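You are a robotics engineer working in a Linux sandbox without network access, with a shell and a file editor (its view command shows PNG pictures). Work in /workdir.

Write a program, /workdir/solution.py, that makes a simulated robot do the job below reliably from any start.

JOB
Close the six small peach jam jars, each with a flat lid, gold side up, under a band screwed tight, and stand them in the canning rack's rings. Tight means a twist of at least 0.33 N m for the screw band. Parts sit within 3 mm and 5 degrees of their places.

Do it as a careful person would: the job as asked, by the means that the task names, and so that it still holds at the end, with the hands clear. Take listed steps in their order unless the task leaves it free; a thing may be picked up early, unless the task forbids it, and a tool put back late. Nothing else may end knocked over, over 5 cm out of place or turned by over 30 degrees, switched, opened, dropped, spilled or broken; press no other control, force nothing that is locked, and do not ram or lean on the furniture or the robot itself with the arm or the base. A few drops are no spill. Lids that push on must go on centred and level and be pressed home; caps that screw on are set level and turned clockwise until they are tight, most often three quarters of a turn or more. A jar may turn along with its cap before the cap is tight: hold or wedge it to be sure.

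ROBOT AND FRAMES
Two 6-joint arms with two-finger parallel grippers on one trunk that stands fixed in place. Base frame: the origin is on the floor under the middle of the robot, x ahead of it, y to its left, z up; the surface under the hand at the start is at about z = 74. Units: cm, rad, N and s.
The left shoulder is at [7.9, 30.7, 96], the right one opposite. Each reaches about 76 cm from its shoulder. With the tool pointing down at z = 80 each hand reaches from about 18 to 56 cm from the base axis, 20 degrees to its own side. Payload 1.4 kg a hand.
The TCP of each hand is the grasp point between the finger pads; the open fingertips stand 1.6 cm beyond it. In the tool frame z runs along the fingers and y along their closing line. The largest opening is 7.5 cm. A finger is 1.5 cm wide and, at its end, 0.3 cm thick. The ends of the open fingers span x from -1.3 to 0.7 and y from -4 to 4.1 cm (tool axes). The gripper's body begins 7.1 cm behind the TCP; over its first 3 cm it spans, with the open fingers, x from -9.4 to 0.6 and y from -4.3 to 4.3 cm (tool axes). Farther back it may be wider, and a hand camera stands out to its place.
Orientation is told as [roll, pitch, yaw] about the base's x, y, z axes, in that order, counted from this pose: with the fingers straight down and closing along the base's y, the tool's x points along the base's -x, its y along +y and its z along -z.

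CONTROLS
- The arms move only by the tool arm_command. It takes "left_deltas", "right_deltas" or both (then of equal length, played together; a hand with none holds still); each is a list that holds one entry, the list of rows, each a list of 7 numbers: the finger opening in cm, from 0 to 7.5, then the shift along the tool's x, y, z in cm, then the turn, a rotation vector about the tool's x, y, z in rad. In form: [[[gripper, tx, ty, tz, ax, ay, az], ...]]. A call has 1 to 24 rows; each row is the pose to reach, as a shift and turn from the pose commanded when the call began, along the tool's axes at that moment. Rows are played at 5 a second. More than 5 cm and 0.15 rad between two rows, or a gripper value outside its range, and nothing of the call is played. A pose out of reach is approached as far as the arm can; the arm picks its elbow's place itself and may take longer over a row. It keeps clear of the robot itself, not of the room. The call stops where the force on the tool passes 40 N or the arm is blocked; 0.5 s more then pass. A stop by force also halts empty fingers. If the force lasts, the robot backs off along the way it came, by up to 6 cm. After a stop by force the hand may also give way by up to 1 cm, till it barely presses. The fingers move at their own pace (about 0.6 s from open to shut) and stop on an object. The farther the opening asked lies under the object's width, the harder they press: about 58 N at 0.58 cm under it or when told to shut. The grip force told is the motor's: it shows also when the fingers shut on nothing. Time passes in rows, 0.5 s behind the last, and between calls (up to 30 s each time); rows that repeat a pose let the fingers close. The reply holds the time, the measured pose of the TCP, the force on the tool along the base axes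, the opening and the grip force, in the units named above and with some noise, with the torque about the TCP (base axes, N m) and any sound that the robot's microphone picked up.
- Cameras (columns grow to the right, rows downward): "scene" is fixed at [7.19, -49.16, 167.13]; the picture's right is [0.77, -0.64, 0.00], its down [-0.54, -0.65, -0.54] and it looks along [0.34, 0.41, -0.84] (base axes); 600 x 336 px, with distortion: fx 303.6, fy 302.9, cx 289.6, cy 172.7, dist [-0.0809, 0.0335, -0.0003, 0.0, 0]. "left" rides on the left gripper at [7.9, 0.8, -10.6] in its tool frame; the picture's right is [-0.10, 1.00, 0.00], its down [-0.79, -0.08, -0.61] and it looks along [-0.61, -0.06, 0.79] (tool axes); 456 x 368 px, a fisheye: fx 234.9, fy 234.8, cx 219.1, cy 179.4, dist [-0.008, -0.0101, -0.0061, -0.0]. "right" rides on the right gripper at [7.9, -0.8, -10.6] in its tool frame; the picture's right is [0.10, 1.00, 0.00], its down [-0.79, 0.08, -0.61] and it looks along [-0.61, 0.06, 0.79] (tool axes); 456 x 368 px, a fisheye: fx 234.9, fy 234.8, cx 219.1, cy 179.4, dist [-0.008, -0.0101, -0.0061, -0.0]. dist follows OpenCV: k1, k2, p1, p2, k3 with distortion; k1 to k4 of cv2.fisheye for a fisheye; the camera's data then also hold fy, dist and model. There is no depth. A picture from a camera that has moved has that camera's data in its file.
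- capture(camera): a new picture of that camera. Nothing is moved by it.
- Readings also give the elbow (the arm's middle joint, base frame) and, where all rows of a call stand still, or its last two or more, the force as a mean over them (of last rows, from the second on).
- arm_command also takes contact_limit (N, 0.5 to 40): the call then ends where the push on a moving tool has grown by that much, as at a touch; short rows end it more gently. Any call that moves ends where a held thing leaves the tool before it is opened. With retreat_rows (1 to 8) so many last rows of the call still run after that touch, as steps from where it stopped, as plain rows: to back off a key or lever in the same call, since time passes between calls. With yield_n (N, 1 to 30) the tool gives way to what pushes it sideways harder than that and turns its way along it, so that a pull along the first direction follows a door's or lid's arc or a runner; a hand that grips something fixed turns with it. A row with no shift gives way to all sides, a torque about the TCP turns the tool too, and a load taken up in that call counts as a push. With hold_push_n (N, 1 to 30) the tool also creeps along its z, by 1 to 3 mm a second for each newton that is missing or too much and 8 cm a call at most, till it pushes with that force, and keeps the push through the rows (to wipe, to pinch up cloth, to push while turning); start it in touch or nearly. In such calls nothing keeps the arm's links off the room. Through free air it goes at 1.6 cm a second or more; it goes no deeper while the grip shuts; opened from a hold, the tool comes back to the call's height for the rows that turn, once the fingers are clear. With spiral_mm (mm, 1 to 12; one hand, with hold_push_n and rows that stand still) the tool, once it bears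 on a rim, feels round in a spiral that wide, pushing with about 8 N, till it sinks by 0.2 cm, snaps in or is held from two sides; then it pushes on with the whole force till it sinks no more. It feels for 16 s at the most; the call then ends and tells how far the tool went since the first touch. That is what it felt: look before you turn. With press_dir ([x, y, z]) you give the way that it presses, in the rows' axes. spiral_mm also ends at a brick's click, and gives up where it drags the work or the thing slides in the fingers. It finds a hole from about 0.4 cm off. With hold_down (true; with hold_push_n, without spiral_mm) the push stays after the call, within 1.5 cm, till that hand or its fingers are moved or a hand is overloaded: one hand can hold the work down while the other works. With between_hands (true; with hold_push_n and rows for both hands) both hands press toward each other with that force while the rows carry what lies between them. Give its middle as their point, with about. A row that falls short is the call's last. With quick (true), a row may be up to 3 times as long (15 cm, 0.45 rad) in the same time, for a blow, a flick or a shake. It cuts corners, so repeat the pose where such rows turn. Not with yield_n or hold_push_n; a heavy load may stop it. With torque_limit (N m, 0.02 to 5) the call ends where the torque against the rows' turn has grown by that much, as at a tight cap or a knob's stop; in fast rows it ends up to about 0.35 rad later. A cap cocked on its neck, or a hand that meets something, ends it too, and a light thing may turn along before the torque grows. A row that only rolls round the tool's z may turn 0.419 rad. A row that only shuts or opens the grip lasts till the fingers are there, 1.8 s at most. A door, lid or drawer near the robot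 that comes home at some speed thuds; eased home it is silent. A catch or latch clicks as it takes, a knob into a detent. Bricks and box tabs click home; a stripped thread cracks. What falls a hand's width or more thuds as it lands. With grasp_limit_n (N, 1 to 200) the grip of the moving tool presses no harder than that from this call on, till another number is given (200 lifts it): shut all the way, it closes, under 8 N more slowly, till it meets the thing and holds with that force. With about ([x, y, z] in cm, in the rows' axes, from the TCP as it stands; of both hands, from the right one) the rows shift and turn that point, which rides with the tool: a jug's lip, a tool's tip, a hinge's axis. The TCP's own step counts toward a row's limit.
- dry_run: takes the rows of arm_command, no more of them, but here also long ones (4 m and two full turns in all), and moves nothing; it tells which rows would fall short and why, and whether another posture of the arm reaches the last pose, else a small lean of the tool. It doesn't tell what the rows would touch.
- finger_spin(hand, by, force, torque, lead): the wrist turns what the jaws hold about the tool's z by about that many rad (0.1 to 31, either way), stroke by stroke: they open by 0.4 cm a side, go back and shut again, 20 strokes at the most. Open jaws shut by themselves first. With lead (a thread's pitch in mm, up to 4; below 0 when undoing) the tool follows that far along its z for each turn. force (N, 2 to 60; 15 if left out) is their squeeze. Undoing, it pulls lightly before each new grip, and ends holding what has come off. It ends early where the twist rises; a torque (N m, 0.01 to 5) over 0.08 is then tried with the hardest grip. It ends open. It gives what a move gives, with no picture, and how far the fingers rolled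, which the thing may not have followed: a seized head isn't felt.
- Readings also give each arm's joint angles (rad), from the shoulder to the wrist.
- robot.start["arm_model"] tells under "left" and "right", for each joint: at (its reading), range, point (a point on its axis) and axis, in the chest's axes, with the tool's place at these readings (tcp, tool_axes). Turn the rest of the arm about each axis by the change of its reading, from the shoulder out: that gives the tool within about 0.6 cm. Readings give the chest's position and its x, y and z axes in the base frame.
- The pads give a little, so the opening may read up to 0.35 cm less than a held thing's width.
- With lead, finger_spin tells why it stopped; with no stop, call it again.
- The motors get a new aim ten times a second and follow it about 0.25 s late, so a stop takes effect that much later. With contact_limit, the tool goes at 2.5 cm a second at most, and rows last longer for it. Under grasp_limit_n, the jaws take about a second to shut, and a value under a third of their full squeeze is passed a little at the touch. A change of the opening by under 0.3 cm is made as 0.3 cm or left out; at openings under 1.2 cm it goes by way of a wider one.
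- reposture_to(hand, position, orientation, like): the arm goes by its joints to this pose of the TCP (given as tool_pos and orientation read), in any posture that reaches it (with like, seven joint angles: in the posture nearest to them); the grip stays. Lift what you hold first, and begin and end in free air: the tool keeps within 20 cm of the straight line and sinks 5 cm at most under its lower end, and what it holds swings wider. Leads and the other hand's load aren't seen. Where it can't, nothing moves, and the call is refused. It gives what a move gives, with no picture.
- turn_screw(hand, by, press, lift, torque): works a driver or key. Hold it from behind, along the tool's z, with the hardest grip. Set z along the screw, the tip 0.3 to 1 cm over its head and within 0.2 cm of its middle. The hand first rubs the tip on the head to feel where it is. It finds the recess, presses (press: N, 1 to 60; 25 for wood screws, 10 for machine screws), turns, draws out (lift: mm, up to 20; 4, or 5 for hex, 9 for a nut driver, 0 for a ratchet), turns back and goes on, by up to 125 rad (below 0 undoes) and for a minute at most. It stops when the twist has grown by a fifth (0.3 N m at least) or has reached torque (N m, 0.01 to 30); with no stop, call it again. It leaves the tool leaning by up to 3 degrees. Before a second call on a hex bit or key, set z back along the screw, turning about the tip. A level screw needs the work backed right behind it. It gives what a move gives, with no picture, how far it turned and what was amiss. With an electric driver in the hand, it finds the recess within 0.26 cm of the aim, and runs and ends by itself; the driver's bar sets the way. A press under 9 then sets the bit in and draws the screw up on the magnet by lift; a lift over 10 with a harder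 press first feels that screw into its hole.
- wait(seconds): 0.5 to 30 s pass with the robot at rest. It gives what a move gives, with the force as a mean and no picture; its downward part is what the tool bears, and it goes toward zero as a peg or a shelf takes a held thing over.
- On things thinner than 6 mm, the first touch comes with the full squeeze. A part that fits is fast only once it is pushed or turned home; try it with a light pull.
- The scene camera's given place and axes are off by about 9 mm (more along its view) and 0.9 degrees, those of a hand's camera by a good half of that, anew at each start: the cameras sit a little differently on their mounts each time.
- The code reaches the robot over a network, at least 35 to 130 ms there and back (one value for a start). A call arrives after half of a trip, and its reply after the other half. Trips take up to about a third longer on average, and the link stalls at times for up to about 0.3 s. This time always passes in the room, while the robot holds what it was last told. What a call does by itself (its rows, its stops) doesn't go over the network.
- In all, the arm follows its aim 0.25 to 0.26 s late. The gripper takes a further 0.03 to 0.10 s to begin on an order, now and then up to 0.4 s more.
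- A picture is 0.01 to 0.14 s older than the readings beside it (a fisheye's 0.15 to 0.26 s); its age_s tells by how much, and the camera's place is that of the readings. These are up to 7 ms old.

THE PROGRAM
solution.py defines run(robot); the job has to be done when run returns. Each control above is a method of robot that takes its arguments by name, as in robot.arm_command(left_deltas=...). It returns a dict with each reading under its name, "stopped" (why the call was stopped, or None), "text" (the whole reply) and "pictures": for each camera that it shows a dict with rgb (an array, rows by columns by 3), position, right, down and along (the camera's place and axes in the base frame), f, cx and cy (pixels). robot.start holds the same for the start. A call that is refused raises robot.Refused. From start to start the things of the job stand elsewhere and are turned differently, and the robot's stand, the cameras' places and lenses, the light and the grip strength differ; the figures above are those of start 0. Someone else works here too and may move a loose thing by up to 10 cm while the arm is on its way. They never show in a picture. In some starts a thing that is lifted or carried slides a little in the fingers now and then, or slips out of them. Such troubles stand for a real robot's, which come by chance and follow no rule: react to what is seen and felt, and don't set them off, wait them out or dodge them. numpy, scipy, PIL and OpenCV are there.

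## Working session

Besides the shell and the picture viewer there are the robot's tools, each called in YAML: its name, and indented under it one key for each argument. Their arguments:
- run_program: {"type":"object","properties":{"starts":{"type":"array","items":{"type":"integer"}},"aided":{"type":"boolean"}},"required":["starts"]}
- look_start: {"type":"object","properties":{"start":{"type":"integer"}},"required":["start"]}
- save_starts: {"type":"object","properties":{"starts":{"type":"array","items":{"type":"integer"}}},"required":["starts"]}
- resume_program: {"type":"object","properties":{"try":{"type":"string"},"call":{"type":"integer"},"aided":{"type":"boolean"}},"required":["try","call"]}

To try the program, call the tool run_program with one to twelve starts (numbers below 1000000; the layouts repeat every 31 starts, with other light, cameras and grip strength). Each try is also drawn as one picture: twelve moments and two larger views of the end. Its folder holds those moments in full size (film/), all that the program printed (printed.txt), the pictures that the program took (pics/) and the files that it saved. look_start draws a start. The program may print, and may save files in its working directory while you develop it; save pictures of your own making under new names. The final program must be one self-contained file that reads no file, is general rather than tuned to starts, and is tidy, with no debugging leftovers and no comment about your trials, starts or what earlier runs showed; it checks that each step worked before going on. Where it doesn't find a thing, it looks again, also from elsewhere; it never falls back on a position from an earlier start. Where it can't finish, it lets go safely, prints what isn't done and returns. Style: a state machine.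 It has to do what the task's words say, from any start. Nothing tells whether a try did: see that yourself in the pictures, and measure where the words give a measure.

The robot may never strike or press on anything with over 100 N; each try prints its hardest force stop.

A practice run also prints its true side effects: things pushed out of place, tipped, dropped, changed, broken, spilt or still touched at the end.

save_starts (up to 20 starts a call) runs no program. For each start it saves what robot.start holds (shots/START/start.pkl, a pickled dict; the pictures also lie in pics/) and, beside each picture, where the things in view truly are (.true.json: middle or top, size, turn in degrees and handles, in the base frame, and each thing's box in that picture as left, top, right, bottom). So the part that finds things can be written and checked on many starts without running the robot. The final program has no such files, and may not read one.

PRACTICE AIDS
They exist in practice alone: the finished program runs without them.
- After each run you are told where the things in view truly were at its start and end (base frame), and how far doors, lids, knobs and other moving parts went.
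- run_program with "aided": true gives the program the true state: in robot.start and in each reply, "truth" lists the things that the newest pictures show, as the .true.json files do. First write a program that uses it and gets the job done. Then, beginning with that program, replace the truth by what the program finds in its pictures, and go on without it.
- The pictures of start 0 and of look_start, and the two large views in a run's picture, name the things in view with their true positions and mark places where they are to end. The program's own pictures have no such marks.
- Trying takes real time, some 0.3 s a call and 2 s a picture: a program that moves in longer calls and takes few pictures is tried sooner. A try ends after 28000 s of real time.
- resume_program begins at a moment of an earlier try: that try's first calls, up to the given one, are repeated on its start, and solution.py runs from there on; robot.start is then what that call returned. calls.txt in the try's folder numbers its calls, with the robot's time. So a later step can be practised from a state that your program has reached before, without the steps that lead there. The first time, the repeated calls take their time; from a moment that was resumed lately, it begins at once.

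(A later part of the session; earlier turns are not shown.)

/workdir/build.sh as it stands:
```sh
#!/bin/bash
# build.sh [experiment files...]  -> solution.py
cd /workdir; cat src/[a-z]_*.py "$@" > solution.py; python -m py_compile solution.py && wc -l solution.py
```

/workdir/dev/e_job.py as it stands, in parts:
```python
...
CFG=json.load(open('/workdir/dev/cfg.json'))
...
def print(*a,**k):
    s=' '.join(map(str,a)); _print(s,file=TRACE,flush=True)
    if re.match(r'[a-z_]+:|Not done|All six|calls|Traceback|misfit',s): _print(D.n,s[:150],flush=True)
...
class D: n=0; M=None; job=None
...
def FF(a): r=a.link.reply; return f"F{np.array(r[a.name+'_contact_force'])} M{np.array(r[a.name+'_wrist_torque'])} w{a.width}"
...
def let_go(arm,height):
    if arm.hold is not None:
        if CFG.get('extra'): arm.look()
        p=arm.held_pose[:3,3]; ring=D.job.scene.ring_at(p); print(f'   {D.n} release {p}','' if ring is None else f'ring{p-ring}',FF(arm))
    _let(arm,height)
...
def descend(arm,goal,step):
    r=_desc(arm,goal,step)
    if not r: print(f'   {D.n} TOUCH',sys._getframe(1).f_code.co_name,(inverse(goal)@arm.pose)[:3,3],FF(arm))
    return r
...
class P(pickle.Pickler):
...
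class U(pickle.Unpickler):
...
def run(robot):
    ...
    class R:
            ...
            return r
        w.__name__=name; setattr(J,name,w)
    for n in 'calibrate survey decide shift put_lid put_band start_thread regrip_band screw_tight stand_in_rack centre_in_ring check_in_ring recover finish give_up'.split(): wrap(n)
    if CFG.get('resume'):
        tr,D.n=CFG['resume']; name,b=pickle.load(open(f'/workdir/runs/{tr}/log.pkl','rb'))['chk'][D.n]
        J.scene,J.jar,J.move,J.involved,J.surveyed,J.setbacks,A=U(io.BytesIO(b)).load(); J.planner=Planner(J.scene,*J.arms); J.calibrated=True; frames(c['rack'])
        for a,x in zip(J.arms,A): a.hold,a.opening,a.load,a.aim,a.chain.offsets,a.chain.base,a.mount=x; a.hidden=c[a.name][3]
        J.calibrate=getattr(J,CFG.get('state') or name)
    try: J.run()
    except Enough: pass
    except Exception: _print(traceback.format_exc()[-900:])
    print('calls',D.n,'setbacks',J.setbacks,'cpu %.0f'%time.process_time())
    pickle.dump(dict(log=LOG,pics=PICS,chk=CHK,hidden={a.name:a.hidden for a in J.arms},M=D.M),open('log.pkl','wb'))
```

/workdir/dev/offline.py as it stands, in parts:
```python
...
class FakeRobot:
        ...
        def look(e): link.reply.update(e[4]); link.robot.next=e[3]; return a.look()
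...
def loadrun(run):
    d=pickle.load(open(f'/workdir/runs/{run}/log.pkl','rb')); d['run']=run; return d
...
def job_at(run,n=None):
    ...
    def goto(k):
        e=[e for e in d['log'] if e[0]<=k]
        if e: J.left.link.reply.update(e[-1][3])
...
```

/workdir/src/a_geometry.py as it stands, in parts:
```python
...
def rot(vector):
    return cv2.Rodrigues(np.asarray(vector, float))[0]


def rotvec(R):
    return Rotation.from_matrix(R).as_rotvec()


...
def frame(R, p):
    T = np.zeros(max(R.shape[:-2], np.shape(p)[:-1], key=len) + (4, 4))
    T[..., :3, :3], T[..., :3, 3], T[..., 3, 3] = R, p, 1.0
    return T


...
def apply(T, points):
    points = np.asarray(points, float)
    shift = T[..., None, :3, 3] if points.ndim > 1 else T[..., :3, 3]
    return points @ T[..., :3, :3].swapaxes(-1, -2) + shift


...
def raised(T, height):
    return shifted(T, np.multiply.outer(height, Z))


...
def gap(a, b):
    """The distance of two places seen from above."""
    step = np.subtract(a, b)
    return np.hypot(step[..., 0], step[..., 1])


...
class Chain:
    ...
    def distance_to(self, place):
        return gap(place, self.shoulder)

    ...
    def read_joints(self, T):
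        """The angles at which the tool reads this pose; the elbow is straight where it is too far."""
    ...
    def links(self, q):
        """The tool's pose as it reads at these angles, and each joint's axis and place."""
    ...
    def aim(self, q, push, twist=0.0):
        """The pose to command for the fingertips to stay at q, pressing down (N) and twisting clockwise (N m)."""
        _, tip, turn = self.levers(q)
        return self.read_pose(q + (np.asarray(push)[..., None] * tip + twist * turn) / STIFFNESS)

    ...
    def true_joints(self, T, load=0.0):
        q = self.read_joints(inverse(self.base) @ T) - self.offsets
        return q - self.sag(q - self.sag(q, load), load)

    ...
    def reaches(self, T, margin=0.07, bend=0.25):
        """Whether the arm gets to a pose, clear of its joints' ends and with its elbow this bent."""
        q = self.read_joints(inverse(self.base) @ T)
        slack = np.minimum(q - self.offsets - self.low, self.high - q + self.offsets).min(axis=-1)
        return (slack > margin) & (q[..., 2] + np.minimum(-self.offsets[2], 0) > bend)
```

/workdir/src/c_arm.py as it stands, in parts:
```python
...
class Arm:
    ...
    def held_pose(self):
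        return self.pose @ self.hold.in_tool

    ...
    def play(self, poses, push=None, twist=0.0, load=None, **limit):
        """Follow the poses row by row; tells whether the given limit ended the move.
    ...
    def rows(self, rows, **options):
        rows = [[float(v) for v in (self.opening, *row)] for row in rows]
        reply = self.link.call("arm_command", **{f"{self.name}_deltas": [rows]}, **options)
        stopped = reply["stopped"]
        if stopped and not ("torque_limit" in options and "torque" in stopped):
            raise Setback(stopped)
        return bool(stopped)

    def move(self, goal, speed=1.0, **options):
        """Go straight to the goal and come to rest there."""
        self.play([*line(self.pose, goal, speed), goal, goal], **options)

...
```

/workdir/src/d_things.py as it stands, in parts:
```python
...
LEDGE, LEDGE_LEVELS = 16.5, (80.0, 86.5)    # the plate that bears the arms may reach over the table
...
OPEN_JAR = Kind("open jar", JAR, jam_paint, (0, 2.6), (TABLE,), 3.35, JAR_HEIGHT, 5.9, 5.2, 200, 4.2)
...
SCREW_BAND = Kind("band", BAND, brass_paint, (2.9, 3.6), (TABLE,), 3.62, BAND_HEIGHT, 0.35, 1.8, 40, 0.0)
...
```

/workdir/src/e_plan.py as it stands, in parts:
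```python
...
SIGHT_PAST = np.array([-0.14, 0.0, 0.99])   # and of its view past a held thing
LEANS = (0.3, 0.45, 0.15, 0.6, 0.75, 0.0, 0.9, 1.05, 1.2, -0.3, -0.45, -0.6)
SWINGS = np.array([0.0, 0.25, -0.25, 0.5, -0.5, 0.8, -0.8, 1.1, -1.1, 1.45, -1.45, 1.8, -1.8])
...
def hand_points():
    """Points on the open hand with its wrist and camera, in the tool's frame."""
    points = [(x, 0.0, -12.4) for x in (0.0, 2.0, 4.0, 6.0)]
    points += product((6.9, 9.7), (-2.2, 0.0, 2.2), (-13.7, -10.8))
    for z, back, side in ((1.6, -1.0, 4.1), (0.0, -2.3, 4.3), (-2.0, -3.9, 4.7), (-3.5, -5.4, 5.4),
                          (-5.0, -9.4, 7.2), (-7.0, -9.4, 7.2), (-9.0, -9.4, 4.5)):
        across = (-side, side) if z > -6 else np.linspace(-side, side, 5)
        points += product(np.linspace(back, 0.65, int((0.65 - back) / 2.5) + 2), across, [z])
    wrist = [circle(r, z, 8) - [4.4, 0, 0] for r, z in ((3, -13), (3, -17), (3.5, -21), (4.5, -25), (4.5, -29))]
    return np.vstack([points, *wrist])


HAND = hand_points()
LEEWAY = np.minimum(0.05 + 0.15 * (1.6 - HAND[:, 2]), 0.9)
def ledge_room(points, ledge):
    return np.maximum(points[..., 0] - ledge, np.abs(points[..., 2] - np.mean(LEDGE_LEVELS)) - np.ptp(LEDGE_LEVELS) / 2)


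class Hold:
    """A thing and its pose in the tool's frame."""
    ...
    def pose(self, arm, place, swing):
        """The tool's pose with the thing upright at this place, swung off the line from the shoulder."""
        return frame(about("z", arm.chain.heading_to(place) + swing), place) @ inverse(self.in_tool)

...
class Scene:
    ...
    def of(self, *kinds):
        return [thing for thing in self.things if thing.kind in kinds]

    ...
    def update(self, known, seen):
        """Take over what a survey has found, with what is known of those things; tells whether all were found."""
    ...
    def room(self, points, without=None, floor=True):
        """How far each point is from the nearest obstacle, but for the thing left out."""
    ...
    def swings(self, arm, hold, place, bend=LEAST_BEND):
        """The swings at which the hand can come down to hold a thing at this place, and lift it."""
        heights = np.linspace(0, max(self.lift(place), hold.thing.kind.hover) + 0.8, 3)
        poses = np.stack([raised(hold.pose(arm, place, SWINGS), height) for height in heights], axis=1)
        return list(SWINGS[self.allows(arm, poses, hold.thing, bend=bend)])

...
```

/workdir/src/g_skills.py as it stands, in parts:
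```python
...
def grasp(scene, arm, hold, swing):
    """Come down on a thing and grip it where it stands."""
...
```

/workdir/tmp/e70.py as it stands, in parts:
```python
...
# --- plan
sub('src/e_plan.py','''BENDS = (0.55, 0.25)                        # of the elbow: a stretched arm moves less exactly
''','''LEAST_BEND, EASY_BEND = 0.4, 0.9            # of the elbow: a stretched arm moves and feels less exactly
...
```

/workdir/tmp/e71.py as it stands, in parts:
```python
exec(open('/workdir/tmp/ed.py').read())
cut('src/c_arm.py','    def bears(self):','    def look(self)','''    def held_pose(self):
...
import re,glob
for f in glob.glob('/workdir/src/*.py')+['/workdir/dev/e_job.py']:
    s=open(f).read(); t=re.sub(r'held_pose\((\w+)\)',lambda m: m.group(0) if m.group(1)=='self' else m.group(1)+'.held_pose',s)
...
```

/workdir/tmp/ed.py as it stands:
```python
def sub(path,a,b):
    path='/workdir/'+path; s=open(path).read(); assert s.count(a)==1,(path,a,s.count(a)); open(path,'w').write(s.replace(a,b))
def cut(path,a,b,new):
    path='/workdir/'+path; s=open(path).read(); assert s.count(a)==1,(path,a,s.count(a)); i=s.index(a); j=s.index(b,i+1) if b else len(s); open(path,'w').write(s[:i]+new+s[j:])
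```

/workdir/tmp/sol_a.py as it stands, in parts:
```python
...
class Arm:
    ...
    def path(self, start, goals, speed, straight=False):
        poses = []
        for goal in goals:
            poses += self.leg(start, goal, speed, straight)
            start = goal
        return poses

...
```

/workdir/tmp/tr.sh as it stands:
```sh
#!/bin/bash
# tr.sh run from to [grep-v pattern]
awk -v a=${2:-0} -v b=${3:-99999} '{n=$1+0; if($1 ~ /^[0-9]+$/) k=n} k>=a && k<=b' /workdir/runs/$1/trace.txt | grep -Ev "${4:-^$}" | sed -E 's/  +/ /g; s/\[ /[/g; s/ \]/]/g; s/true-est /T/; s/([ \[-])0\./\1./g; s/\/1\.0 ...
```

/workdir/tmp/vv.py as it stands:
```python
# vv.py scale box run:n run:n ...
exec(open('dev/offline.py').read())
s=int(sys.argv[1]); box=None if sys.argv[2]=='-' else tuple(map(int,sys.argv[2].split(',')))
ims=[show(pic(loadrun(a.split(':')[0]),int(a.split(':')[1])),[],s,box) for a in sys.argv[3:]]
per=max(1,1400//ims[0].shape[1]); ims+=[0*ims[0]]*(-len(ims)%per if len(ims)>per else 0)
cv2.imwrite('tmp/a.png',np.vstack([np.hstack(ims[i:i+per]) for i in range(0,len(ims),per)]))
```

```bash
cd /workdir && cat > tmp/t68.py <<'EOF'
exec(open('dev/offline.py').read())
J=job_at('029_start7',100); sc=J.scene; sc.ledge=17.1
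print(sc.rack[:3,3]); 
for t in sc.things: print(t.kind.name,t.place)
b=min(sc.of(SCREW_BAND),key=lambda t:gap(t.place,np.array([23.3,-4.7,74])))
for a in J.arms:
  for lean in (0.45,0.3,0.15,0,-0.15,-0.3,-0.45):
    h=Hold(b,lean); T=h.pose(a,b.place,SWINGS); P=apply(T,HAND); room=sc.room(P,b)-LEEWAY
    reach=a.chain.reaches(T,bend=0.3); k=np.argsort(-np.where(reach,room.min(1),-99))[0]
    j=room[k].argmin(); print(a.name,lean,SWINGS[k],reach[k],room[k].min().round(2),HAND[j],P[k,j], ledge_room(apply(a.chain.aim(a.chain.true_joints(T[k]),0.),HAND),LEDGE).min().round(2))
d=J.d
for e in d['log']:
    if 612<=e[0]<=628: r=e[3]; print(e[0],list(e[2])[0][:5],len(e[2].get('left_deltas',e[2].get('right_deltas'))[0]),r['left_tool_pos'],r['left_orientation'],r['left_contact_force'],r['left_joint angles'],r['left_elbow'],r['text'][:200].split('time')[0])
print(J.left.chain.low,J.left.chain.high,J.left.chain.offsets)
EOF
python3 tmp/t68.py
```

```text
[38.99  4.96 74.72]
open jar [55.66 49.16 74.  ]
open jar [37.76 29.57 74.  ]
open jar [34.1  40.12 74.  ]
open jar [53.18 19.23 74.  ]
open jar [61.08 34.29 74.  ]
open jar [20.71 19.29 74.  ]
lid [ 36.75 -26.11  75.8 ]
lid [ 36.9  -16.13  75.8 ]
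lid [ 46.81 -26.37  75.8 ]
lid [ 36.64 -36.11  75.8 ]
lid [ 47.01 -16.27  75.8 ]
lid [ 46.79 -36.4   75.8 ]
band [24.03 44.27 74.  ]
band [38.43 53.66 74.  ]
band [ 21.87 -30.85  74.  ]
band [22.59 32.7  74.  ]
band [23.3  -4.72 74.  ]
band [ 20.68 -46.75  74.  ]
left 0.45 -1.8 True -1.9 [-9.4 -7.2 -5. ] [16.1   0.97 84.66] -0.36
left 0.3 -0.5 True -2.16 [-9.4 -7.2 -5. ] [ 15.84 -11.43  83.63] -0.73
left 0.15 0.0 True -2.08 [ 0.65 -7.2  -7.  ] [15.92 -6.05 82.85] -0.59
left 0 0.5 True -0.65 [  6.9  -2.2 -10.8] [16.14 -2.4  86.75] 0.76
left -0.15 1.1 True 0.3 [-1.  -4.1  1.6] [23.83 -8.83 74.35] 1.82
left -0.3 1.1 True -0.09 [-5.4  5.4 -3.5] [29.48  0.62 77.92] 3.57
left -0.45 1.1 True -1.46 [-9.4  7.2 -5. ] [34.06  2.38 76.64] 4.4
right 0.45 0.5 True -2.28 [ 0.65  7.2  -7.  ] [15.72 -8.21 82.09] -1.57
right 0.3 0.5 True -2.18 [ 0.65  7.2  -7.  ] [15.82 -7.18 82.57] -1.46
right 0.15 0.5 True -2.07 [ 0.65  7.2  -7.  ] [15.93 -6.09 82.85] -1.36
right 0 -0.25 True -0.65 [  6.9   2.2 -10.8] [16.44 -7.82 86.75] 0.31
right -0.15 -0.8 True 0.3 [-1.  -4.1  1.6] [24.55 -8.67 74.35] 1.54
right -0.3 -0.8 True -0.09 [-5.4 -5.4 -3.5] [30.26 -9.   77.92] 2.49
right -0.45 0.0 True -1.46 [-9.4 -7.2 -5. ] [35.28  0.04 76.64] 0.98
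612 left_ 6 [26.88, 27.3, 77.84] [-0.058, 0.466, -0.953] [-0.7, 0.0, 0.5] [0.384, 0.642, 0.0, 2.065, 0.864, 1.766, -0.511] [22.5, 23.29, 117.1] 
613 left_ 6 [27.38, 27.09, 77.23] [-0.039, 0.44, -0.944] [-0.4, 0.4, 2.4] [0.384, 0.648, 0.0, 2.068, 0.824, 1.766, -0.511] [22.59, 23.29, 117.12] 
614 left_ 4 [27.37, 27.07, 77.18] [-0.037, 0.44, -0.941] [-1.8, 0.5, 3.8] [0.386, 0.649, 0.0, 2.068, 0.822, 1.766, -0.508] [22.61, 23.21, 117.01] 
615 left_ 4 [27.33, 27.13, 77.25] [-0.042, 0.445, -0.941] [-2.6, 0.8, 4.8] [0.382, 0.651, 0.0, 2.065, 0.831, 1.765, -0.508] [22.7, 23.29, 116.98] 
616 left_ 4 [27.22, 27.16, 77.0] [-0.044, 0.448, -0.939] [-3.7, 0.8, 5.3] [0.382, 0.66, 0.0, 2.066, 0.826, 1.763, -0.506] [22.92, 23.2, 116.81] 
617 left_ 4 [27.18, 27.09, 76.96] [-0.044, 0.452, -0.941] [-1.7, 1.4, 6.5] [0.386, 0.663, 0.0, 2.065, 0.826, 1.765, -0.504] [22.88, 23.09, 116.8] 
618 left_ 4 [27.18, 27.09, 76.87] [-0.044, 0.447, -0.944] [-0.8, 0.3, 6.6] [0.387, 0.663, 0.0, 2.068, 0.819, 1.765, -0.508] [22.88, 23.09, 116.8] 
619 left_ 6 [27.26, 27.05, 76.78] [-0.04, 0.445, -0.942] [-2.1, 0.7, 6.9] [0.387, 0.663, 0.0, 2.07, 0.813, 1.765, -0.508] [22.88, 23.09, 116.8] 
620 left_ 4 [27.25, 27.08, 76.81] [-0.042, 0.447, -0.946] [-1.4, 1.1, 7.9] [0.387, 0.663, 0.0, 2.068, 0.815, 1.765, -0.51] [22.88, 23.09, 116.8] 
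621 left_ 6 [27.08, 27.25, 76.81] [-0.047, 0.45, -0.946] [-2.0, 1.3, 6.7] [0.384, 0.665, 0.0, 2.073, 0.817, 1.765, -0.511] [23.0, 23.21, 116.8] 
622 left_ 6 [27.12, 27.22, 76.77] [-0.045, 0.45, -0.946] [-1.7, 1.0, 6.9] [0.384, 0.665, 0.0, 2.072, 0.815, 1.765, -0.511] [23.0, 23.1, 116.78] 
624 left_ 2 [27.13, 27.21, 76.77] [-0.046, 0.449, -0.946] [-2.5, 0.6, 8.2] [0.384, 0.665, 0.0, 2.072, 0.815, 1.765, -0.511] [23.0, 23.1, 116.78] 
625 left_ 6 [27.19, 27.15, 77.31] [-0.049, 0.453, -0.947] [-0.6, 0.3, 4.4] [0.384, 0.656, 0.0, 2.061, 0.841, 1.765, -0.511] [22.8, 23.18, 116.91] 
626 left_ 24 [27.69, 27.23, 93.65] [-0.111, 0.573, -0.983] [1.2, 0.1, -1.3] [0.384, 0.421, 0.0, 1.738, 1.527, 1.782, -0.504] [17.81, 25.19, 120.1] 
627 left_ 1 [27.69, 27.23, 93.64] [-0.111, 0.573, -0.983] [-0.2, -0.3, 0.5] [0.384, 0.421, 0.0, 1.738, 1.527, 1.782, -0.504] [17.81, 25.19, 120.1] 
628 left_ 2 [27.7, 27.23, 93.64] [-0.111, 0.573, -0.981] [-0.1, -0.9, 0.3] [0.384, 0.421, 0.0, 1.738, 1.527, 1.782, -0.504] [17.81, 25.19, 120.1] 
[-3.02 -3.11 -0.21 -2.87 -1.54 -2.06] [2.58 0.49 2.81 0.21 1.54 2.06] [ 0.    0.   -0.   -0.03  0.03  0.01]
```

```bash
cd /workdir && grep -nE "^(61[5-9]|62[0-9])\b" runs/029_start7/calls.txt | cut -c1-250; cat > tmp/t69.py <<'EOF'
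exec(open('dev/offline.py').read())
J=job_at('029_start7',625); d=J.d; a=J.left
for e in d['log']:
    if e[0] in(618,626): print(e[0],[l for l in e[3]['text'].split('\n') if not l.startswith(('left_','right_','chest','time'))])
J.goto(625); T0=a.read_pose; e=[e for e in d['log'] if e[0]==626][0]; rows=np.array(e[2]['left_deltas'][0])
Ts=T0@frame(Rotation.from_rotvec(rows[:,4:]).as_matrix(),rows[:,1:4]); print(np.c_[Ts[:,:3,3],a.chain.read_joints(Ts)][::2])
J.goto(618); T=a.pose; sc=J.scene; P=apply(T,HAND); r=sc.room(P,None); k=np.argsort(r)[:8]; print(np.c_[HAND[k],P[k],r[k]]); print(a.chain.links(a.joints)[2])
print([(t['name'],t['centre']) for t in [p for p in d['pics'] if p[0]==623][0][6]])
EOF
python3 tmp/t69.py; python3 tmp/vv.py 1 - 029_start7:623; ls runs/029_start7 runs/029_start7/film
```

```text
615:615 1066.8 s arm_command
616:616 1068.2 s arm_command
617:617 1069.5 s arm_command
618:618 1070.9 s arm_command
619:619 1072.7 s arm_command
620:620 1074.0 s arm_command
621:621 1075.8 s arm_command
622:622 1077.6 s arm_command
623:623 1078.1 s capture
624:624 1079.1 s arm_command
625:625 1080.9 s arm_command
626:626 1084.0 s arm_command
627:627 1084.8 s arm_command
628:628 1085.8 s arm_command
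629:629 1087.1 s arm_command
618 ["left joints allow a turn about the tool's z of: [1.047, -2.618]", 'the left forearm leant on something, up to 32 N', 'hardest press of base, trunk or arm so far: 32 N']
626 ['left hand out of reach, approached as far as the arm can: row 8 (row 8: joint 4 at its end (1 is at the shoulder); short by 1.2 cm and 0.0 rad)', "left joints allow a turn about the tool's z of: [0.524, -0.698]", 'the left forearm leant on something, up to 20 N', 'hardest press of base, trunk or arm so far: 34 N']
[[27.49 27.04 78.06 -0.39 -0.94  1.81 -0.46  0.19 -0.51]
 [28.82 26.59 82.57 -0.39 -1.04  1.73 -0.31  0.2  -0.51]
 [29.45 26.44 88.23 -0.39 -1.16  1.64 -0.12  0.21 -0.5 ]
 [28.99 26.73 94.06 -0.39 -1.29  1.55  0.07  0.21 -0.5 ]
 [28.34 27.04 96.96 -0.39 -1.35  1.51  0.16  0.22 -0.5 ]
 [28.57 28.26 96.79 -0.31 -1.37  1.52  0.13  0.2  -0.46]
 [28.94 30.72 96.5  -0.16 -1.41  1.54  0.07  0.16 -0.39]
 [29.17 33.25 96.32 -0.01 -1.44  1.56  0.02  0.13 -0.31]
 [29.22 35.88 96.24  0.14 -1.48  1.58 -0.04  0.09 -0.23]
 [29.06 38.63 96.29  0.29 -1.52  1.6  -0.1   0.05 -0.16]
 [28.62 41.5  96.47  0.45 -1.56  1.62 -0.15  0.02 -0.08]
 [27.99 44.01 96.74  0.57 -1.59  1.64 -0.2  -0.01 -0.02]]
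[[-1.   -4.1   1.6  24.64 24.35 74.9   0.46]
 [-1.    4.1   1.6  31.21 29.24 74.99  0.54]
 [ 0.65 -4.1   1.6  23.73 25.54 75.58  0.59]
 [ 0.65  4.1   1.6  30.31 30.44 75.68  0.65]
 [-9.4   7.2  -5.   39.88 22.75 77.54  0.78]
 [-0.82 -4.3   0.   24.76 23.81 76.42  0.87]
 [-0.82  4.3   0.   31.66 28.94 76.52  0.97]
 [-2.3  -4.3   0.   25.57 22.74 75.81  1.22]]
[[  6.03  30.01  91.91]
 [  7.88  29.25  96.  ]
 [ 22.9   23.13 116.83]
 [ 37.03  17.37  96.74]
 [ 34.31  18.48  89.95]
 [ 34.31  18.48  89.95]]
[('canning rack', [38.6, 5.0, 75.6]), ('small peach jam jar', [60.6, 34.2, 78.9]), ('flat jam lid', [23.6, -15.7, 83.8]), ('small peach jam jar', [33.7, 40.1, 78.9]), ('flat jam lid', [43.8, 14.4, 84.3]), ('small peach jam jar', [43.9, 14.4, 79.4]), ('flat jam lid', [43.3, 4.9, 84.3]), ('small peach jam jar', [55.2, 48.9, 78.9]), ('flat jam lid', [46.4, -16.4, 76.0]), ('small peach jam jar', [23.6, -15.6, 78.9]), ('flat jam lid', [46.2, -26.4, 76.0]), ('small peach jam jar', [43.2, 4.9, 79.4]), ('flat jam lid', [45.9, -36.4, 76.0]), ('screw band', [22.9, -4.9, 74.8]), ('screw band', [27.8, 26.7, 75.6]), ('screw band', [43.9, 14.4, 83.9])]
runs/029_start7:
calls.txt
film
film.png
log.pkl
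pics
printed.txt
solution.py
trace.txt

runs/029_start7/film:
00_0s.png
01_51s.png
02_138s.png
03_228s.png
04_349s.png
05_662s.png
06_822s.png
07_1137s.png
08_1400s.png
09_1725s.png
10_2350s.png
11_2514s.png
```

View /workdir/tmp/a.png

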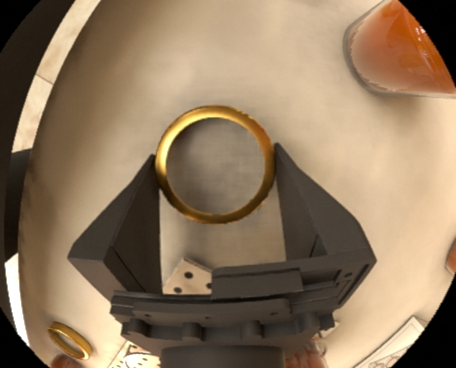

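```bash
cd /workdir && cat > tmp/lean.py <<'EOF'
exec(open('dev/offline.py').read())
import os,re
for run in sys.argv[1:]:
    if not os.path.exists(f'runs/{run}/log.pkl'): continue
    d=loadrun(run); out=[]
    for e in d['log']:
        t=[l for l in e[3]['text'].split('\n') if 'leant' in l or 'struck' in l or 'touch' in l]
        if t:
            h='left' if 'left' in t[0] else 'right'; r=e[3]; out.append((e[0],t[0][:70],r[h+'_tool_pos'],r[h+'_joint angles']))
    if out: print(run,len(out)); [print('  ',*o) for o in out[:3]+out[3:][-2:]]
EOF
python3 tmp/lean.py $(ls runs | grep -E "^02[5-9]")
```

```text
029_start7 13
   613 the left forearm leant on something, up to 12 N [27.38, 27.09, 77.23] [0.384, 0.648, 0.0, 2.068, 0.824, 1.766, -0.511]
   614 the left forearm leant on something, up to 16 N [27.37, 27.07, 77.18] [0.386, 0.649, 0.0, 2.068, 0.822, 1.766, -0.508]
   615 the left forearm leant on something, up to 21 N [27.33, 27.13, 77.25] [0.382, 0.651, 0.0, 2.065, 0.831, 1.765, -0.508]
   625 the left forearm leant on something, up to 33 N [27.19, 27.15, 77.31] [0.384, 0.656, 0.0, 2.061, 0.841, 1.765, -0.511]
   626 the left forearm leant on something, up to 20 N [27.69, 27.23, 93.65] [0.384, 0.421, 0.0, 1.738, 1.527, 1.782, -0.504]
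```

```bash
cd /workdir && cat > tmp/cmd.py <<'EOF'
exec(open('dev/offline.py').read())
def commands(run,hand):
    "call -> (commanded pose, read pose, reply)"
    J=job_at(run,0); a=J.left if hand=='left' else J.right; d=J.d; cmd=a.read_pose; out={}
    for n,c,kw,r in d['log']:
        a.link.reply.update(r)
        if hand+'_deltas' in kw:
            row=np.array(kw[hand+'_deltas'][0][-1]); cmd=cmd@frame(rot(row[4:]),row[1:4])
            if r['stopped'] or 'out of reach' in r['text']: cmd=a.read_pose
            out[n]=(cmd,a.read_pose,r)
    return a,out
if __name__=='__main__':
    run,hand,lo,hi=sys.argv[1],sys.argv[2],int(sys.argv[3]),int(sys.argv[4]); a,out=commands(run,hand)
    np.set_printoptions(precision=3)
    for n,(c,m,r) in out.items():
        if lo<=n<=hi: q=a.chain.read_joints(m); print(n,m[:3,3].round(1),(c-m)[:3,3].round(1),'q',q.round(2),'dq',a.chain.read_joints(c)-q,r[hand+'_contact_force'],r['stopped'] or '')
EOF
python3 tmp/cmd.py 029_start7 left 606 626
```

```text
606 [21.9 32.5 76.2] [-0.4  0.2  0.7] q [-0.15 -0.97  2.04 -0.62  0.18 -0.46] dq [ 0.001 -0.026  0.012  0.02   0.013  0.018] [0.2, -0.2, -0.4] 
607 [22.  32.5 76.2] [-0.6  0.2  0.6] q [-0.15 -0.97  2.03 -0.62  0.17 -0.46] dq [-0.001 -0.025  0.02   0.014  0.014  0.018] [0.5, 0.6, -0.9] 
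608 [23.  32.6 78.5] [-0.5  0.1  0.9] q [-0.14 -1.03  1.99 -0.52  0.18 -0.47] dq [-0.004 -0.027  0.011  0.03   0.014  0.023] [0.5, 0.5, -0.8] 
610 [26.7 27.3 78.9] [-0.5  0.2  0.5] q [-0.39 -0.96  1.83 -0.43  0.19 -0.5 ] dq [-0.005 -0.009  0.007  0.023  0.013  0.016] [-0.5, -1.2, 0.1] 
611 [26.8 27.4 78.3] [-0.5  0.1  0.4] q [-0.38 -0.94  1.83 -0.45  0.19 -0.51] dq [-0.008 -0.006  0.009  0.017  0.011  0.02 ] [-0.2, 0.4, 0.0] 
612 [26.9 27.3 77.8] [-0.7  0.2  0. ] q [-0.39 -0.93  1.83 -0.47  0.19 -0.51] dq [-0.009  0.003  0.016  0.004  0.011  0.025] [-0.7, 0.0, 0.5] 
613 [27.4 27.1 77.2] [-1.4  0.5 -0.4] q [-0.39 -0.92  1.83 -0.51  0.19 -0.51] dq [-0.008  0.029  0.02   0.007  0.01   0.028] [-0.4, 0.4, 2.4] 
614 [27.4 27.1 77.2] [-2.1  0.7 -0.8] q [-0.39 -0.92  1.83 -0.51  0.19 -0.51] dq [-0.008  0.054  0.024  0.012  0.009  0.028] [-1.8, 0.5, 3.8] 
615 [27.3 27.1 77.2] [-2.8  0.9 -1.2] q [-0.38 -0.92  1.83 -0.5   0.19 -0.51] dq [-0.01   0.077  0.032  0.008  0.008  0.029] [-2.6, 0.8, 4.8] 
616 [27.2 27.2 77. ] [-3.3  1.1 -1.3] q [-0.38 -0.91  1.83 -0.51  0.19 -0.51] dq [-0.012  0.091  0.038  0.011  0.008  0.028] [-3.7, 0.8, 5.3] 
617 [27.2 27.1 77. ] [-3.8  1.4 -1.4] q [-0.39 -0.91  1.83 -0.5   0.19 -0.5 ] dq [-0.011  0.101  0.046  0.012  0.007  0.024] [-1.7, 1.4, 6.5] 
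618 [27.2 27.1 76.9] [-4.3  1.6 -1.5] q [-0.39 -0.91  1.83 -0.51  0.19 -0.51] dq [-0.01   0.116  0.049  0.019  0.007  0.024] [-0.8, 0.3, 6.6] 
619 [27.3 27.  76.8] [-4.4  1.7 -1.5] q [-0.39 -0.91  1.83 -0.52  0.19 -0.51] dq [-0.009  0.116  0.051  0.02   0.006  0.022] [-2.1, 0.7, 6.9] 
620 [27.2 27.1 76.8] [-4.9  1.9 -1.1] q [-0.39 -0.91  1.83 -0.52  0.19 -0.51] dq [-0.006  0.116  0.054  0.042  0.005  0.024] [-1.4, 1.1, 7.9] 
621 [27.1 27.2 76.8] [-5.3  2.  -1. ] q [-0.38 -0.91  1.83 -0.52  0.19 -0.51] dq [-0.008  0.126  0.054  0.054  0.005  0.028] [-2.0, 1.3, 6.7] 
622 [27.1 27.2 76.8] [-5.3  2.  -1.1] q [-0.38 -0.91  1.83 -0.52  0.19 -0.51] dq [-0.007  0.128  0.056  0.051  0.003  0.027] [-1.7, 1.0, 6.9] 
624 [27.1 27.2 76.8] [-5.3  2.  -1.1] q [-0.38 -0.91  1.83 -0.52  0.19 -0.51] dq [-0.008  0.128  0.056  0.051  0.005  0.028] [-2.5, 0.6, 8.2] 
625 [27.2 27.2 77.3] [-5.   1.9  0.1] q [-0.39 -0.92  1.82 -0.49  0.19 -0.51] dq [-0.007  0.085  0.054  0.091  0.005  0.027] [-0.6, 0.3, 4.4] 
626 [27.7 27.2 93.6] [0. 0. 0.] q [-0.39 -1.15  1.5   0.2   0.21 -0.5 ] dq [0. 0. 0. 0. 0. 0.] [1.2, 0.1, -1.3] 
```

```bash
cd /workdir && python3 - <<'EOF'
exec(open('tmp/ed.py').read())
sub('src/e_plan.py','across = (-side, side) if z > -6 else','across = (-side, side) if z > -4 else')
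sub('src/e_plan.py','1.05, 1.2, -0.3, -0.45, -0.6)','1.05, 1.2, -0.15, -0.3, -0.45, -0.6)')
EOF
tmp/tr.sh 029_start9 | grep -E "SHIFT left open|STAND|^[a-z_]+:|stopped| lift .*w(6\.6|7\.2[1-9])" | head -60; python3 tmp/cmd.py 029_start9 left 448 458; python3 tmp/cmd.py 029_start9 left 296 306
```

```text
80 SHIFT left open jar [27.1 9.67 74.] lean .30 .0 > [33.78 -8.6 74.] .0
 93 lift [27.43 9.16 76.12] F[.7 -1.1 -5.] M[-.03 .01 .] w6.61
 144 lift [33.76 -31.95 76.48] F[.9 -.3 -.9] M[-.01 . .] w7.24
 159 lift [32.45 -8.57 75.44] F[.9 .9 -4.5] M[.06 -.03 -.01] w7.24
 [175] stopped: stopped in row 13 (right hand): the torque grew by the amount asked; the commanded pose is now the measured one
199 STAND_IN_RACK left closed jar [32.57 -8.56 73.94] lean .30 .0 > [53.44 19.16 74.55] .0
280 SHIFT left open jar [46.28 33.25 74.] lean .75 .0 > [28.78 -27.6 74.] .0
shift: the left arm has fallen short
 [415] stopped: stopped in row 13 (right hand): the torque grew by the amount asked; the commanded pose is now the measured one
435 STAND_IN_RACK left closed jar [26.88 -27.37 74.04] lean 1.05 -.5 > [53.43 9.51 74.55] .25
 [454] stopped: stopped in row 7 (left hand): the arm was blocked; the commanded pose is now the measured one
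stand_in_rack: stopped in row 7 (left hand): the arm was blocked; the commanded pose is now the measured one
495 STAND_IN_RACK left closed jar [26.71 -25.56 74.] lean .75 -.5 > [53.43 9.51 74.55] .25
629 SHIFT left open jar [41.63 43.3 74.] lean .30 .0 > [28.78 .4 74.] .0
 [726] stopped: stopped in row 10 (right hand): the torque grew by the amount asked; the commanded pose is now the measured one
745 STAND_IN_RACK right closed jar [27.73 -.57 73.91] lean .60 .25 > [53.41 -.14 74.55] .0
 758 lift [27.62 -.24 76.61] F[1.2 1.3 -5.1] M[.01 -.03 -.02] w7.22
814 SHIFT left open jar [55.15 45.5 74.] lean .45 .0 > [28.78 -10.6 74.] .0
 829 lift [55.03 45.21 75.6] F[.3 -.2 -4.8] M[-.03 .02 .01] w6.61
 [944] stopped: stopped in row 3 (right hand): the torque grew by the amount asked; the commanded pose is now the measured one
964 STAND_IN_RACK left closed jar [28.19 -11.19 73.93] lean .30 .0 > [43.84 19.18 74.55] .0
1035 SHIFT left open jar [44.2 54.43 74.] lean .30 .0 > [28.78 -10.6 74.] .0
 1048 lift [44.22 54.35 75.79] F[. .3 -4.5] M[. -.02 .02] w6.62
 1126 lift [29.95 3.62 76.06] F[.3 -.5 -.2] M[.01 . -.05] w7.24
 [1185] stopped: stopped in row 10 (right hand): the torque grew by the amount asked; the commanded pose is now the measured one
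1205 STAND_IN_RACK left closed jar [22.94 -12.76 74.14] lean .30 1.1 > [43.83 9.53 74.55] .0
 1223 lift [23.71 -13.07 76.34] F[. -.3 -5.3] M[-.05 .02 .] w7.22
1292 SHIFT left open jar [68.9 58.36 74.] lean 1.20 .0 > [28.78 -10.6 74.] -.25
 [1310] stopped: stopped in row 7 (left hand): the arm was blocked; the commanded pose is now the measured one
shift: stopped in row 7 (left hand): the arm was blocked; the commanded pose is now the measured one
1351 SHIFT left open jar [67.82 58.14 74.] lean 1.20 .0 > [28.78 -10.6 74.] -.25
 [1368] stopped: stopped in row 7 (left hand): the held thing left the tool; the commanded pose is now the measured one
shift: stopped in row 7 (left hand): the held thing left the tool; the commanded pose is now the measured one
recover: the left arm has fallen short
1441 SHIFT left open jar [67.49 58.13 74.] lean 1.05 .0 > [28.78 -10.6 74.] -.5
 [1458] stopped: stopped in row 7 (left hand): the arm was blocked; the commanded pose is now the measured one
shift: stopped in row 7 (left hand): the arm was blocked; the commanded pose is now the measured one
448 [ 26.8 -30.5  88.2] [ 0.7 -1.6  2.3] q [-1.12 -0.66  1.05 -1.44 -0.55 -0.32] dq [-0.005  0.043 -0.18   0.143  0.014 -0.009] [-0.2, 0.1, 0.4] 
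449 [ 26.8 -30.5  88.2] [ 0.7 -1.6  2.2] q [-1.12 -0.66  1.05 -1.44 -0.55 -0.32] dq [-0.005  0.039 -0.173  0.139  0.016 -0.008] [0.3, -1.0, 0.2] 
450 [ 26.6 -30.4  87.1] [ 0.8 -1.6  2.3] q [-1.12 -0.65  1.07 -1.47 -0.55 -0.31] dq [-0.004  0.038 -0.174  0.14   0.015 -0.01 ] [-0.1, 0.7, 0.7] 
451 [ 27.  -27.9  84.1] [ 0.9 -1.6  3.2] q [-1.1  -0.67  1.22 -1.58 -0.57 -0.32] dq [-0.003 -0.001 -0.135  0.124  0.011 -0.021] [-0.6, -0.4, -1.4] 
452 [ 27.2 -27.8  85.1] [ 0.8 -1.8  3.1] q [-1.09 -0.69  1.24 -1.6  -0.58 -0.34] dq [-0.007  0.007 -0.152  0.14   0.018 -0.019] [0.6, 1.0, -0.3] 
453 [ 27.1 -27.8  85.1] [ 0.9 -1.8  3.1] q [-1.09 -0.69  1.24 -1.6  -0.58 -0.34] dq [-0.006  0.007 -0.151  0.139  0.02  -0.017] [0.5, -0.6, 0.3] 
454 [ 27.  -26.9  85.3] [0. 0. 0.] q [-1.09 -0.72  1.21 -1.47 -0.56 -0.34] dq [0. 0. 0. 0. 0. 0.] [0.7, 0.1, -3.1] stopped in row 7 (left hand): the arm was blocked; the commanded pose is now the measured one
456 [ 26.9 -27.5  86. ] [ 0.1  0.6 -0.7] q [-1.09 -0.72  1.21 -1.49 -0.58 -0.34] dq [ 0.001 -0.     0.006  0.026  0.018  0.001] [-1.3, 2.2, -1.2] 
457 [ 26.6 -26.3  84.3] [-0.5  1.7 -2.9] q [-1.09 -0.71  1.23 -1.46 -0.56 -0.34] dq [0.002 0.023 0.018 0.06  0.016 0.004] [-0.5, 1.7, -0.6] 
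458 [ 26.6 -26.   84.8] [-0.5  1.2 -1.5] q [-1.09 -0.73  1.21 -1.39 -0.55 -0.34] dq [0.    0.004 0.014 0.05  0.01  0.007] [0.0, 0.2, 0.3] 
296 [ 28.8 -28.7  85.8] [ 0.7 -1.8  3. ] q [-1.19 -0.62  0.86 -1.09 -0.04  0.01] dq [-0.001 -0.006 -0.051 -0.038  0.005  0.003] [-0.9, 1.9, -4.8] 
297 [ 28.8 -28.9  85. ] [ 0.7 -1.8  2.9] q [-1.19 -0.6   0.87 -1.11 -0.03  0.01] dq [ 0.001 -0.01  -0.035 -0.051 -0.001  0.002] [-0.6, 0.4, -3.9] 
298 [ 28.9 -29.   84.2] [ 0.7 -1.6  2.6] q [-1.19 -0.59  0.89 -1.15 -0.04  0.01] dq [ 0.001 -0.011 -0.03  -0.046 -0.002  0.001] [-0.5, -0.2, -2.2] 
299 [ 28.9 -29.   84.2] [ 0.6 -1.4  2.3] q [-1.19 -0.59  0.9  -1.16 -0.04  0.01] dq [ 0.002 -0.009 -0.031 -0.032 -0.003  0.002] [-0.4, 1.4, -2.6] 
300 [ 28.9 -29.   84.2] [ 0.5 -1.1  1.8] q [-1.19 -0.59  0.9  -1.17 -0.04  0.01] dq [ 0.003 -0.005 -0.029 -0.021 -0.003  0.002] [-0.4, 1.0, -1.9] 
301 [ 28.8 -29.   84.1] [ 0.5 -0.8  1. ] q [-1.19 -0.59  0.9  -1.17 -0.04  0.01] dq [ 0.004  0.004 -0.025 -0.016 -0.002  0.002] [-0.1, 3.0, -2.2] 
302 [ 28.8 -29.   83.9] [-0.4  1.6 -2.9] q [-1.19 -0.59  0.91 -1.18 -0.04  0.01] dq [0.002 0.035 0.    0.056 0.005 0.001] [1.1, -0.4, 3.9] 
304 [ 28.8 -29.   84.1] [0. 0. 0.] q [-1.19 -0.6   0.91 -1.18 -0.04  0.01] dq [0. 0. 0. 0. 0. 0.] [0.1, -0.1, -0.5] 
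305 [ 28.2 -27.2  85.5] [ 0.7 -1.8  3.7] q [-1.19 -0.7   1.03 -1.19 -0.04  0.01] dq [-0.001  0.041 -0.222  0.173 -0.001 -0.001] [-0.4, -0.9, -0.5] 
306 [ 28.2 -27.2  85.6] [ 0.7 -1.8  3.7] q [-1.19 -0.7   1.03 -1.19 -0.04  0.01] dq [-0.001  0.041 -0.222  0.172 -0.001 -0.001] [0.5, 0.4, 0.2] 
```

```bash
cd /workdir && python3 - <<'EOF'
exec(open('tmp/ed.py').read())
sub('dev/e_job.py',"    try: J.run()\n","""    if CFG.get('script'):
        G=globals(); G['J']=J; exec(open('/workdir/dev/'+CFG['script']).read(),G); dec=J.decide
        def once(): J.decide=dec; return G['script'](J)
        J.decide=once
    try: J.run()
""")
EOF
cat > dev/s_far.py <<'EOF'
def script(J):
    sc,a=J.scene,J.left; jar=max(sc.of(OPEN_JAR),key=lambda t:a.chain.distance_to(t.place))
    hold=Hold(jar,1.2); sw=sc.swings(a,hold,jar.place); print('far',jar.place,a.chain.distance_to(jar.place),sw)
    grasp(sc,a,hold,sw[0]); cmd=[a.read_pose]
    rows=a.rows
    def r2(R,**k):
        try: return rows(R,**k)
        finally:
            cmd[0]=cmd[0]@frame(rot(R[-1][3:]),R[-1][:3]); m=a.read_pose
            print(D.n,'held',a.held_pose[:3,3],'lag',(cmd[0]-m)[:3,3],np.linalg.norm(rotvec(cmd[0][:3,:3]@m[:3,:3].T)).round(3),(100*(a.chain.read_joints(cmd[0])-a.joints)).round(1),FF(a),'load',a.load)
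    a.rows=r2; a.hold=hold; start=a.pose
    for load in (1.5,3.0,4.2): a.play([start]*4,load=load)
    for h in (1,2,2.5,2.5,4,4): a.move(raised(start,h))
    a.look()
    for load in (4.2,):
        a.move(raised(start,1.0)); a.descend(start,0.35)
    for load in (2.0,0.0): a.play([raised(a.pose,-0.05)]*4,load=load)
    let_go(a,5.0)
EOF
echo '{"cache":true,"extra":true,"script":"s_far.py"}' > dev/cfg.json; ls cache; ./build.sh dev/e_job.py
```

```text
0.pkl
1.pkl
10.pkl
11.pkl
12.pkl
13.pkl
14.pkl
15.pkl
16.pkl
17.pkl
18.pkl
19.pkl
2.pkl
3.pkl
4.pkl
5.pkl
6.pkl
7.pkl
8.pkl
9.pkl
2220 solution.py
```

run_program:
  starts: [9,19]
  aided: true

```text
start 9: the program ran to its end; ended at 111 s after 58 calls; force stops 0; side effects: none; picture: runs/030_start9/film.png
truly, at the start (base frame, cm): canning rack middle [50.4, 9.1, 75.6], turned -91.0 degrees; small peach jam jar middle [46.2, 53.7, 78.9], turned 160.0 degrees; flat jam lid middle [47.3, -13.7, 76.0], turned 178.0 degrees; small peach jam jar middle [43.6, 42.7, 78.9], turned -171.0 degrees; flat jam lid middle [47.0, -23.7, 76.0], turned 178.0 degrees; small peach jam jar middle [48.2, 32.6, 78.9], turned 177.0 degrees; flat jam lid middle [46.6, -33.6, 76.0], turned 178.0 degrees; small peach jam jar middle [70.9, 57.5, 78.9], turned 153.0 degrees; flat jam lid middle [57.3, -14.0, 76.0], turned 178.0 degrees; small peach jam jar middle [57.1, 44.9, 78.9], turned -96.0 degrees; flat jam lid middle [56.9, -24.0, 76.0], turned 178.0 degrees; small peach jam jar middle [33.3, 13.0, 78.9], turned -115.0 degrees; flat jam lid middle [56.6, -34.0, 76.0], turned 178.0 degrees; screw band middle [28.0, -14.3, 74.8], turned -142.0 degrees; screw band middle [33.3, 27.9, 74.8], turned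 178.0 degrees; screw band middle [33.0, 0.6, 74.8], turned -133.0 degrees
truly, at the end (base frame, cm): canning rack middle [50.4, 9.1, 75.6], turned -91.0 degrees; small peach jam jar middle [46.2, 53.7, 78.9], turned 160.0 degrees; flat jam lid middle [47.3, -13.7, 76.0], turned 178.0 degrees; small peach jam jar middle [43.6, 42.7, 78.9], turned -171.0 degrees; flat jam lid middle [47.0, -23.7, 76.0], turned 178.0 degrees; small peach jam jar middle [48.2, 32.6, 78.9], turned 177.0 degrees; flat jam lid middle [46.6, -33.6, 76.0], turned 178.0 degrees; small peach jam jar middle [70.9, 57.6, 78.9], turned 153.0 degrees; flat jam lid middle [57.3, -14.0, 76.0], turned 178.0 degrees; small peach jam jar middle [57.1, 44.9, 78.9], turned -96.0 degrees; flat jam lid middle [56.9, -24.0, 76.0], turned 178.0 degrees; small peach jam jar middle [33.3, 13.0, 78.9], turned -115.0 degrees; flat jam lid middle [56.6, -34.0, 76.0], turned 178.0 degrees; screw band middle [33.3, 27.9, 74.8], turned 178.0 degrees; screw band middle [33.0, 0.6, 74.8], turned -133.0 degrees; screw band middle [28.8, 37.7, 74.8], turned 176.0 degrees
55 once: stopped in row 6 (left hand): the arm was blocked; the commanded pose is now the measured one
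tion.py", line 1545, in let_go
    arm.rise(height, load=0.0)
    ~~~~~~~~^^^^^^^^^^^^^^^^^^
  File "solution.py", line 615, in rise
    self.move(next(iter(goals[self.chain.bend(goals) > 0.45]), goals[-1]), **options)
    ~~~~~~~~~^^^^^^^^^^^^^^^^^^^^^^^^^^^^^^^^^^^^^^^^^^^^^^^^^^^^^^^^^^^^^^^^^^^^^^^^
  File "solution.py", line 609, in move
    self.play([*line(self.pose, goal, speed), goal, goal], **options)
    ~~~~~~~~~^^^^^^^^^^^^^^^^^^^^^^^^^^^^^^^^^^^^^^^^^^^^^^^^^^^^^^^^
  File "solution.py", line 589, in play
    if self.rows(np.c_[steps[:, :3, 3], rotvec(steps[:, :3, :3])], **limit):
       ~~~~~~~~~^^^^^^^^^^^^^^^^^^^^^^^^^^^^^^^^^^^^^^^^^^^^^^^^^^^^^^^^^^^
  File "<string>", line 10, in r2
  File "solution.py", line 549, in held_pose
    return self.pose @ self.hold.in_tool
                       ^^^^^^^^^^^^^^^^^
AttributeError: 'NoneType' object has no attribute 'in_tool'

58 calls 58 setbacks 1 cpu 3

start 19: the program ran to its end; ended at 134 s after 75 calls; force stops 0; side effects: none; picture: runs/030_start19/film.png
truly, at the start (base frame, cm): canning rack middle [44.1, -2.1, 75.6], turned 179.0 degrees; small peach jam jar middle [50.7, 34.9, 78.9], turned 179.0 degrees; flat jam lid middle [55.5, -25.9, 76.0], turned -180.0 degrees; small peach jam jar middle [67.5, 27.9, 78.9], turned 145.0 degrees; flat jam lid middle [55.6, -35.9, 76.0], turned -180.0 degrees; small peach jam jar middle [47.3, 14.2, 78.9], turned -160.0 degrees; flat jam lid middle [55.6, -45.9, 76.0], turned -180.0 degrees; small peach jam jar middle [77.9, 36.0, 78.9], turned 86.0 degrees; flat jam lid middle [65.5, -25.9, 76.0], turned -180.0 degrees; small peach jam jar middle [56.7, 46.8, 78.9], turned 103.0 degrees; flat jam lid middle [65.6, -35.9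, 76.0], turned -180.0 degrees; small peach jam jar middle [32.9, 29.5, 78.9], turned 11.0 degrees; flat jam lid middle [65.6, -45.9, 76.0], turned -180.0 degrees; screw band middle [36.8, -19.4, 74.8], turned -7.0 degrees; screw band middle [34.1, 16.5, 74.8], turned 24.0 degrees; screw band middle [35.8, -38.5, 74.8], turned 171.0 degrees
truly, at the end (base frame, cm): canning rack middle [44.1, -2.1, 75.6], turned 179.0 degrees; small peach jam jar middle [50.7, 34.9, 78.9], turned 179.0 degrees; flat jam lid middle [55.5, -25.9, 76.0], turned -180.0 degrees; small peach jam jar middle [67.5, 27.9, 78.9], turned 145.0 degrees; flat jam lid middle [55.6, -35.9, 76.0], turned -180.0 degrees; small peach jam jar middle [47.3, 14.2, 78.9], turned -160.0 degrees; flat jam lid middle [55.6, -45.9, 76.0], turned -180.0 degrees; small peach jam jar middle [78.0, 36.2, 78.9], turned 87.0 degrees; flat jam lid middle [65.5, -25.9, 76.0], turned -180.0 degrees; small peach jam jar middle [56.7, 46.8, 78.9], turned 103.0 degrees; flat jam lid middle [65.6, -35.9, 76.0], turned -180.0 degrees; small peach jam jar middle [32.9, 29.5, 78.9], turned 11.0 degrees; flat jam lid middle [65.6, -45.9, 76.0], turned -180.0 degrees; screw band middle [36.8, -19.4, 74.8], turned -7.0 degrees; screw band middle [34.1, 16.5, 74.8], turned 24.0 degrees; screw band middle [35.8, -38.5, 74.8], turned 171.0 degrees
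tion.py", line 1545, in let_go
    arm.rise(height, load=0.0)
    ~~~~~~~~^^^^^^^^^^^^^^^^^^
  File "solution.py", line 615, in rise
    self.move(next(iter(goals[self.chain.bend(goals) > 0.45]), goals[-1]), **options)
    ~~~~~~~~~^^^^^^^^^^^^^^^^^^^^^^^^^^^^^^^^^^^^^^^^^^^^^^^^^^^^^^^^^^^^^^^^^^^^^^^^
  File "solution.py", line 609, in move
    self.play([*line(self.pose, goal, speed), goal, goal], **options)
    ~~~~~~~~~^^^^^^^^^^^^^^^^^^^^^^^^^^^^^^^^^^^^^^^^^^^^^^^^^^^^^^^^
  File "solution.py", line 589, in play
    if self.rows(np.c_[steps[:, :3, 3], rotvec(steps[:, :3, :3])], **limit):
       ~~~~~~~~~^^^^^^^^^^^^^^^^^^^^^^^^^^^^^^^^^^^^^^^^^^^^^^^^^^^^^^^^^^^
  File "<string>", line 10, in r2
  File "solution.py", line 549, in held_pose
    return self.pose @ self.hold.in_tool
                       ^^^^^^^^^^^^^^^^^
AttributeError: 'NoneType' object has no attribute 'in_tool'

75 calls 75 setbacks 0 cpu 3
```

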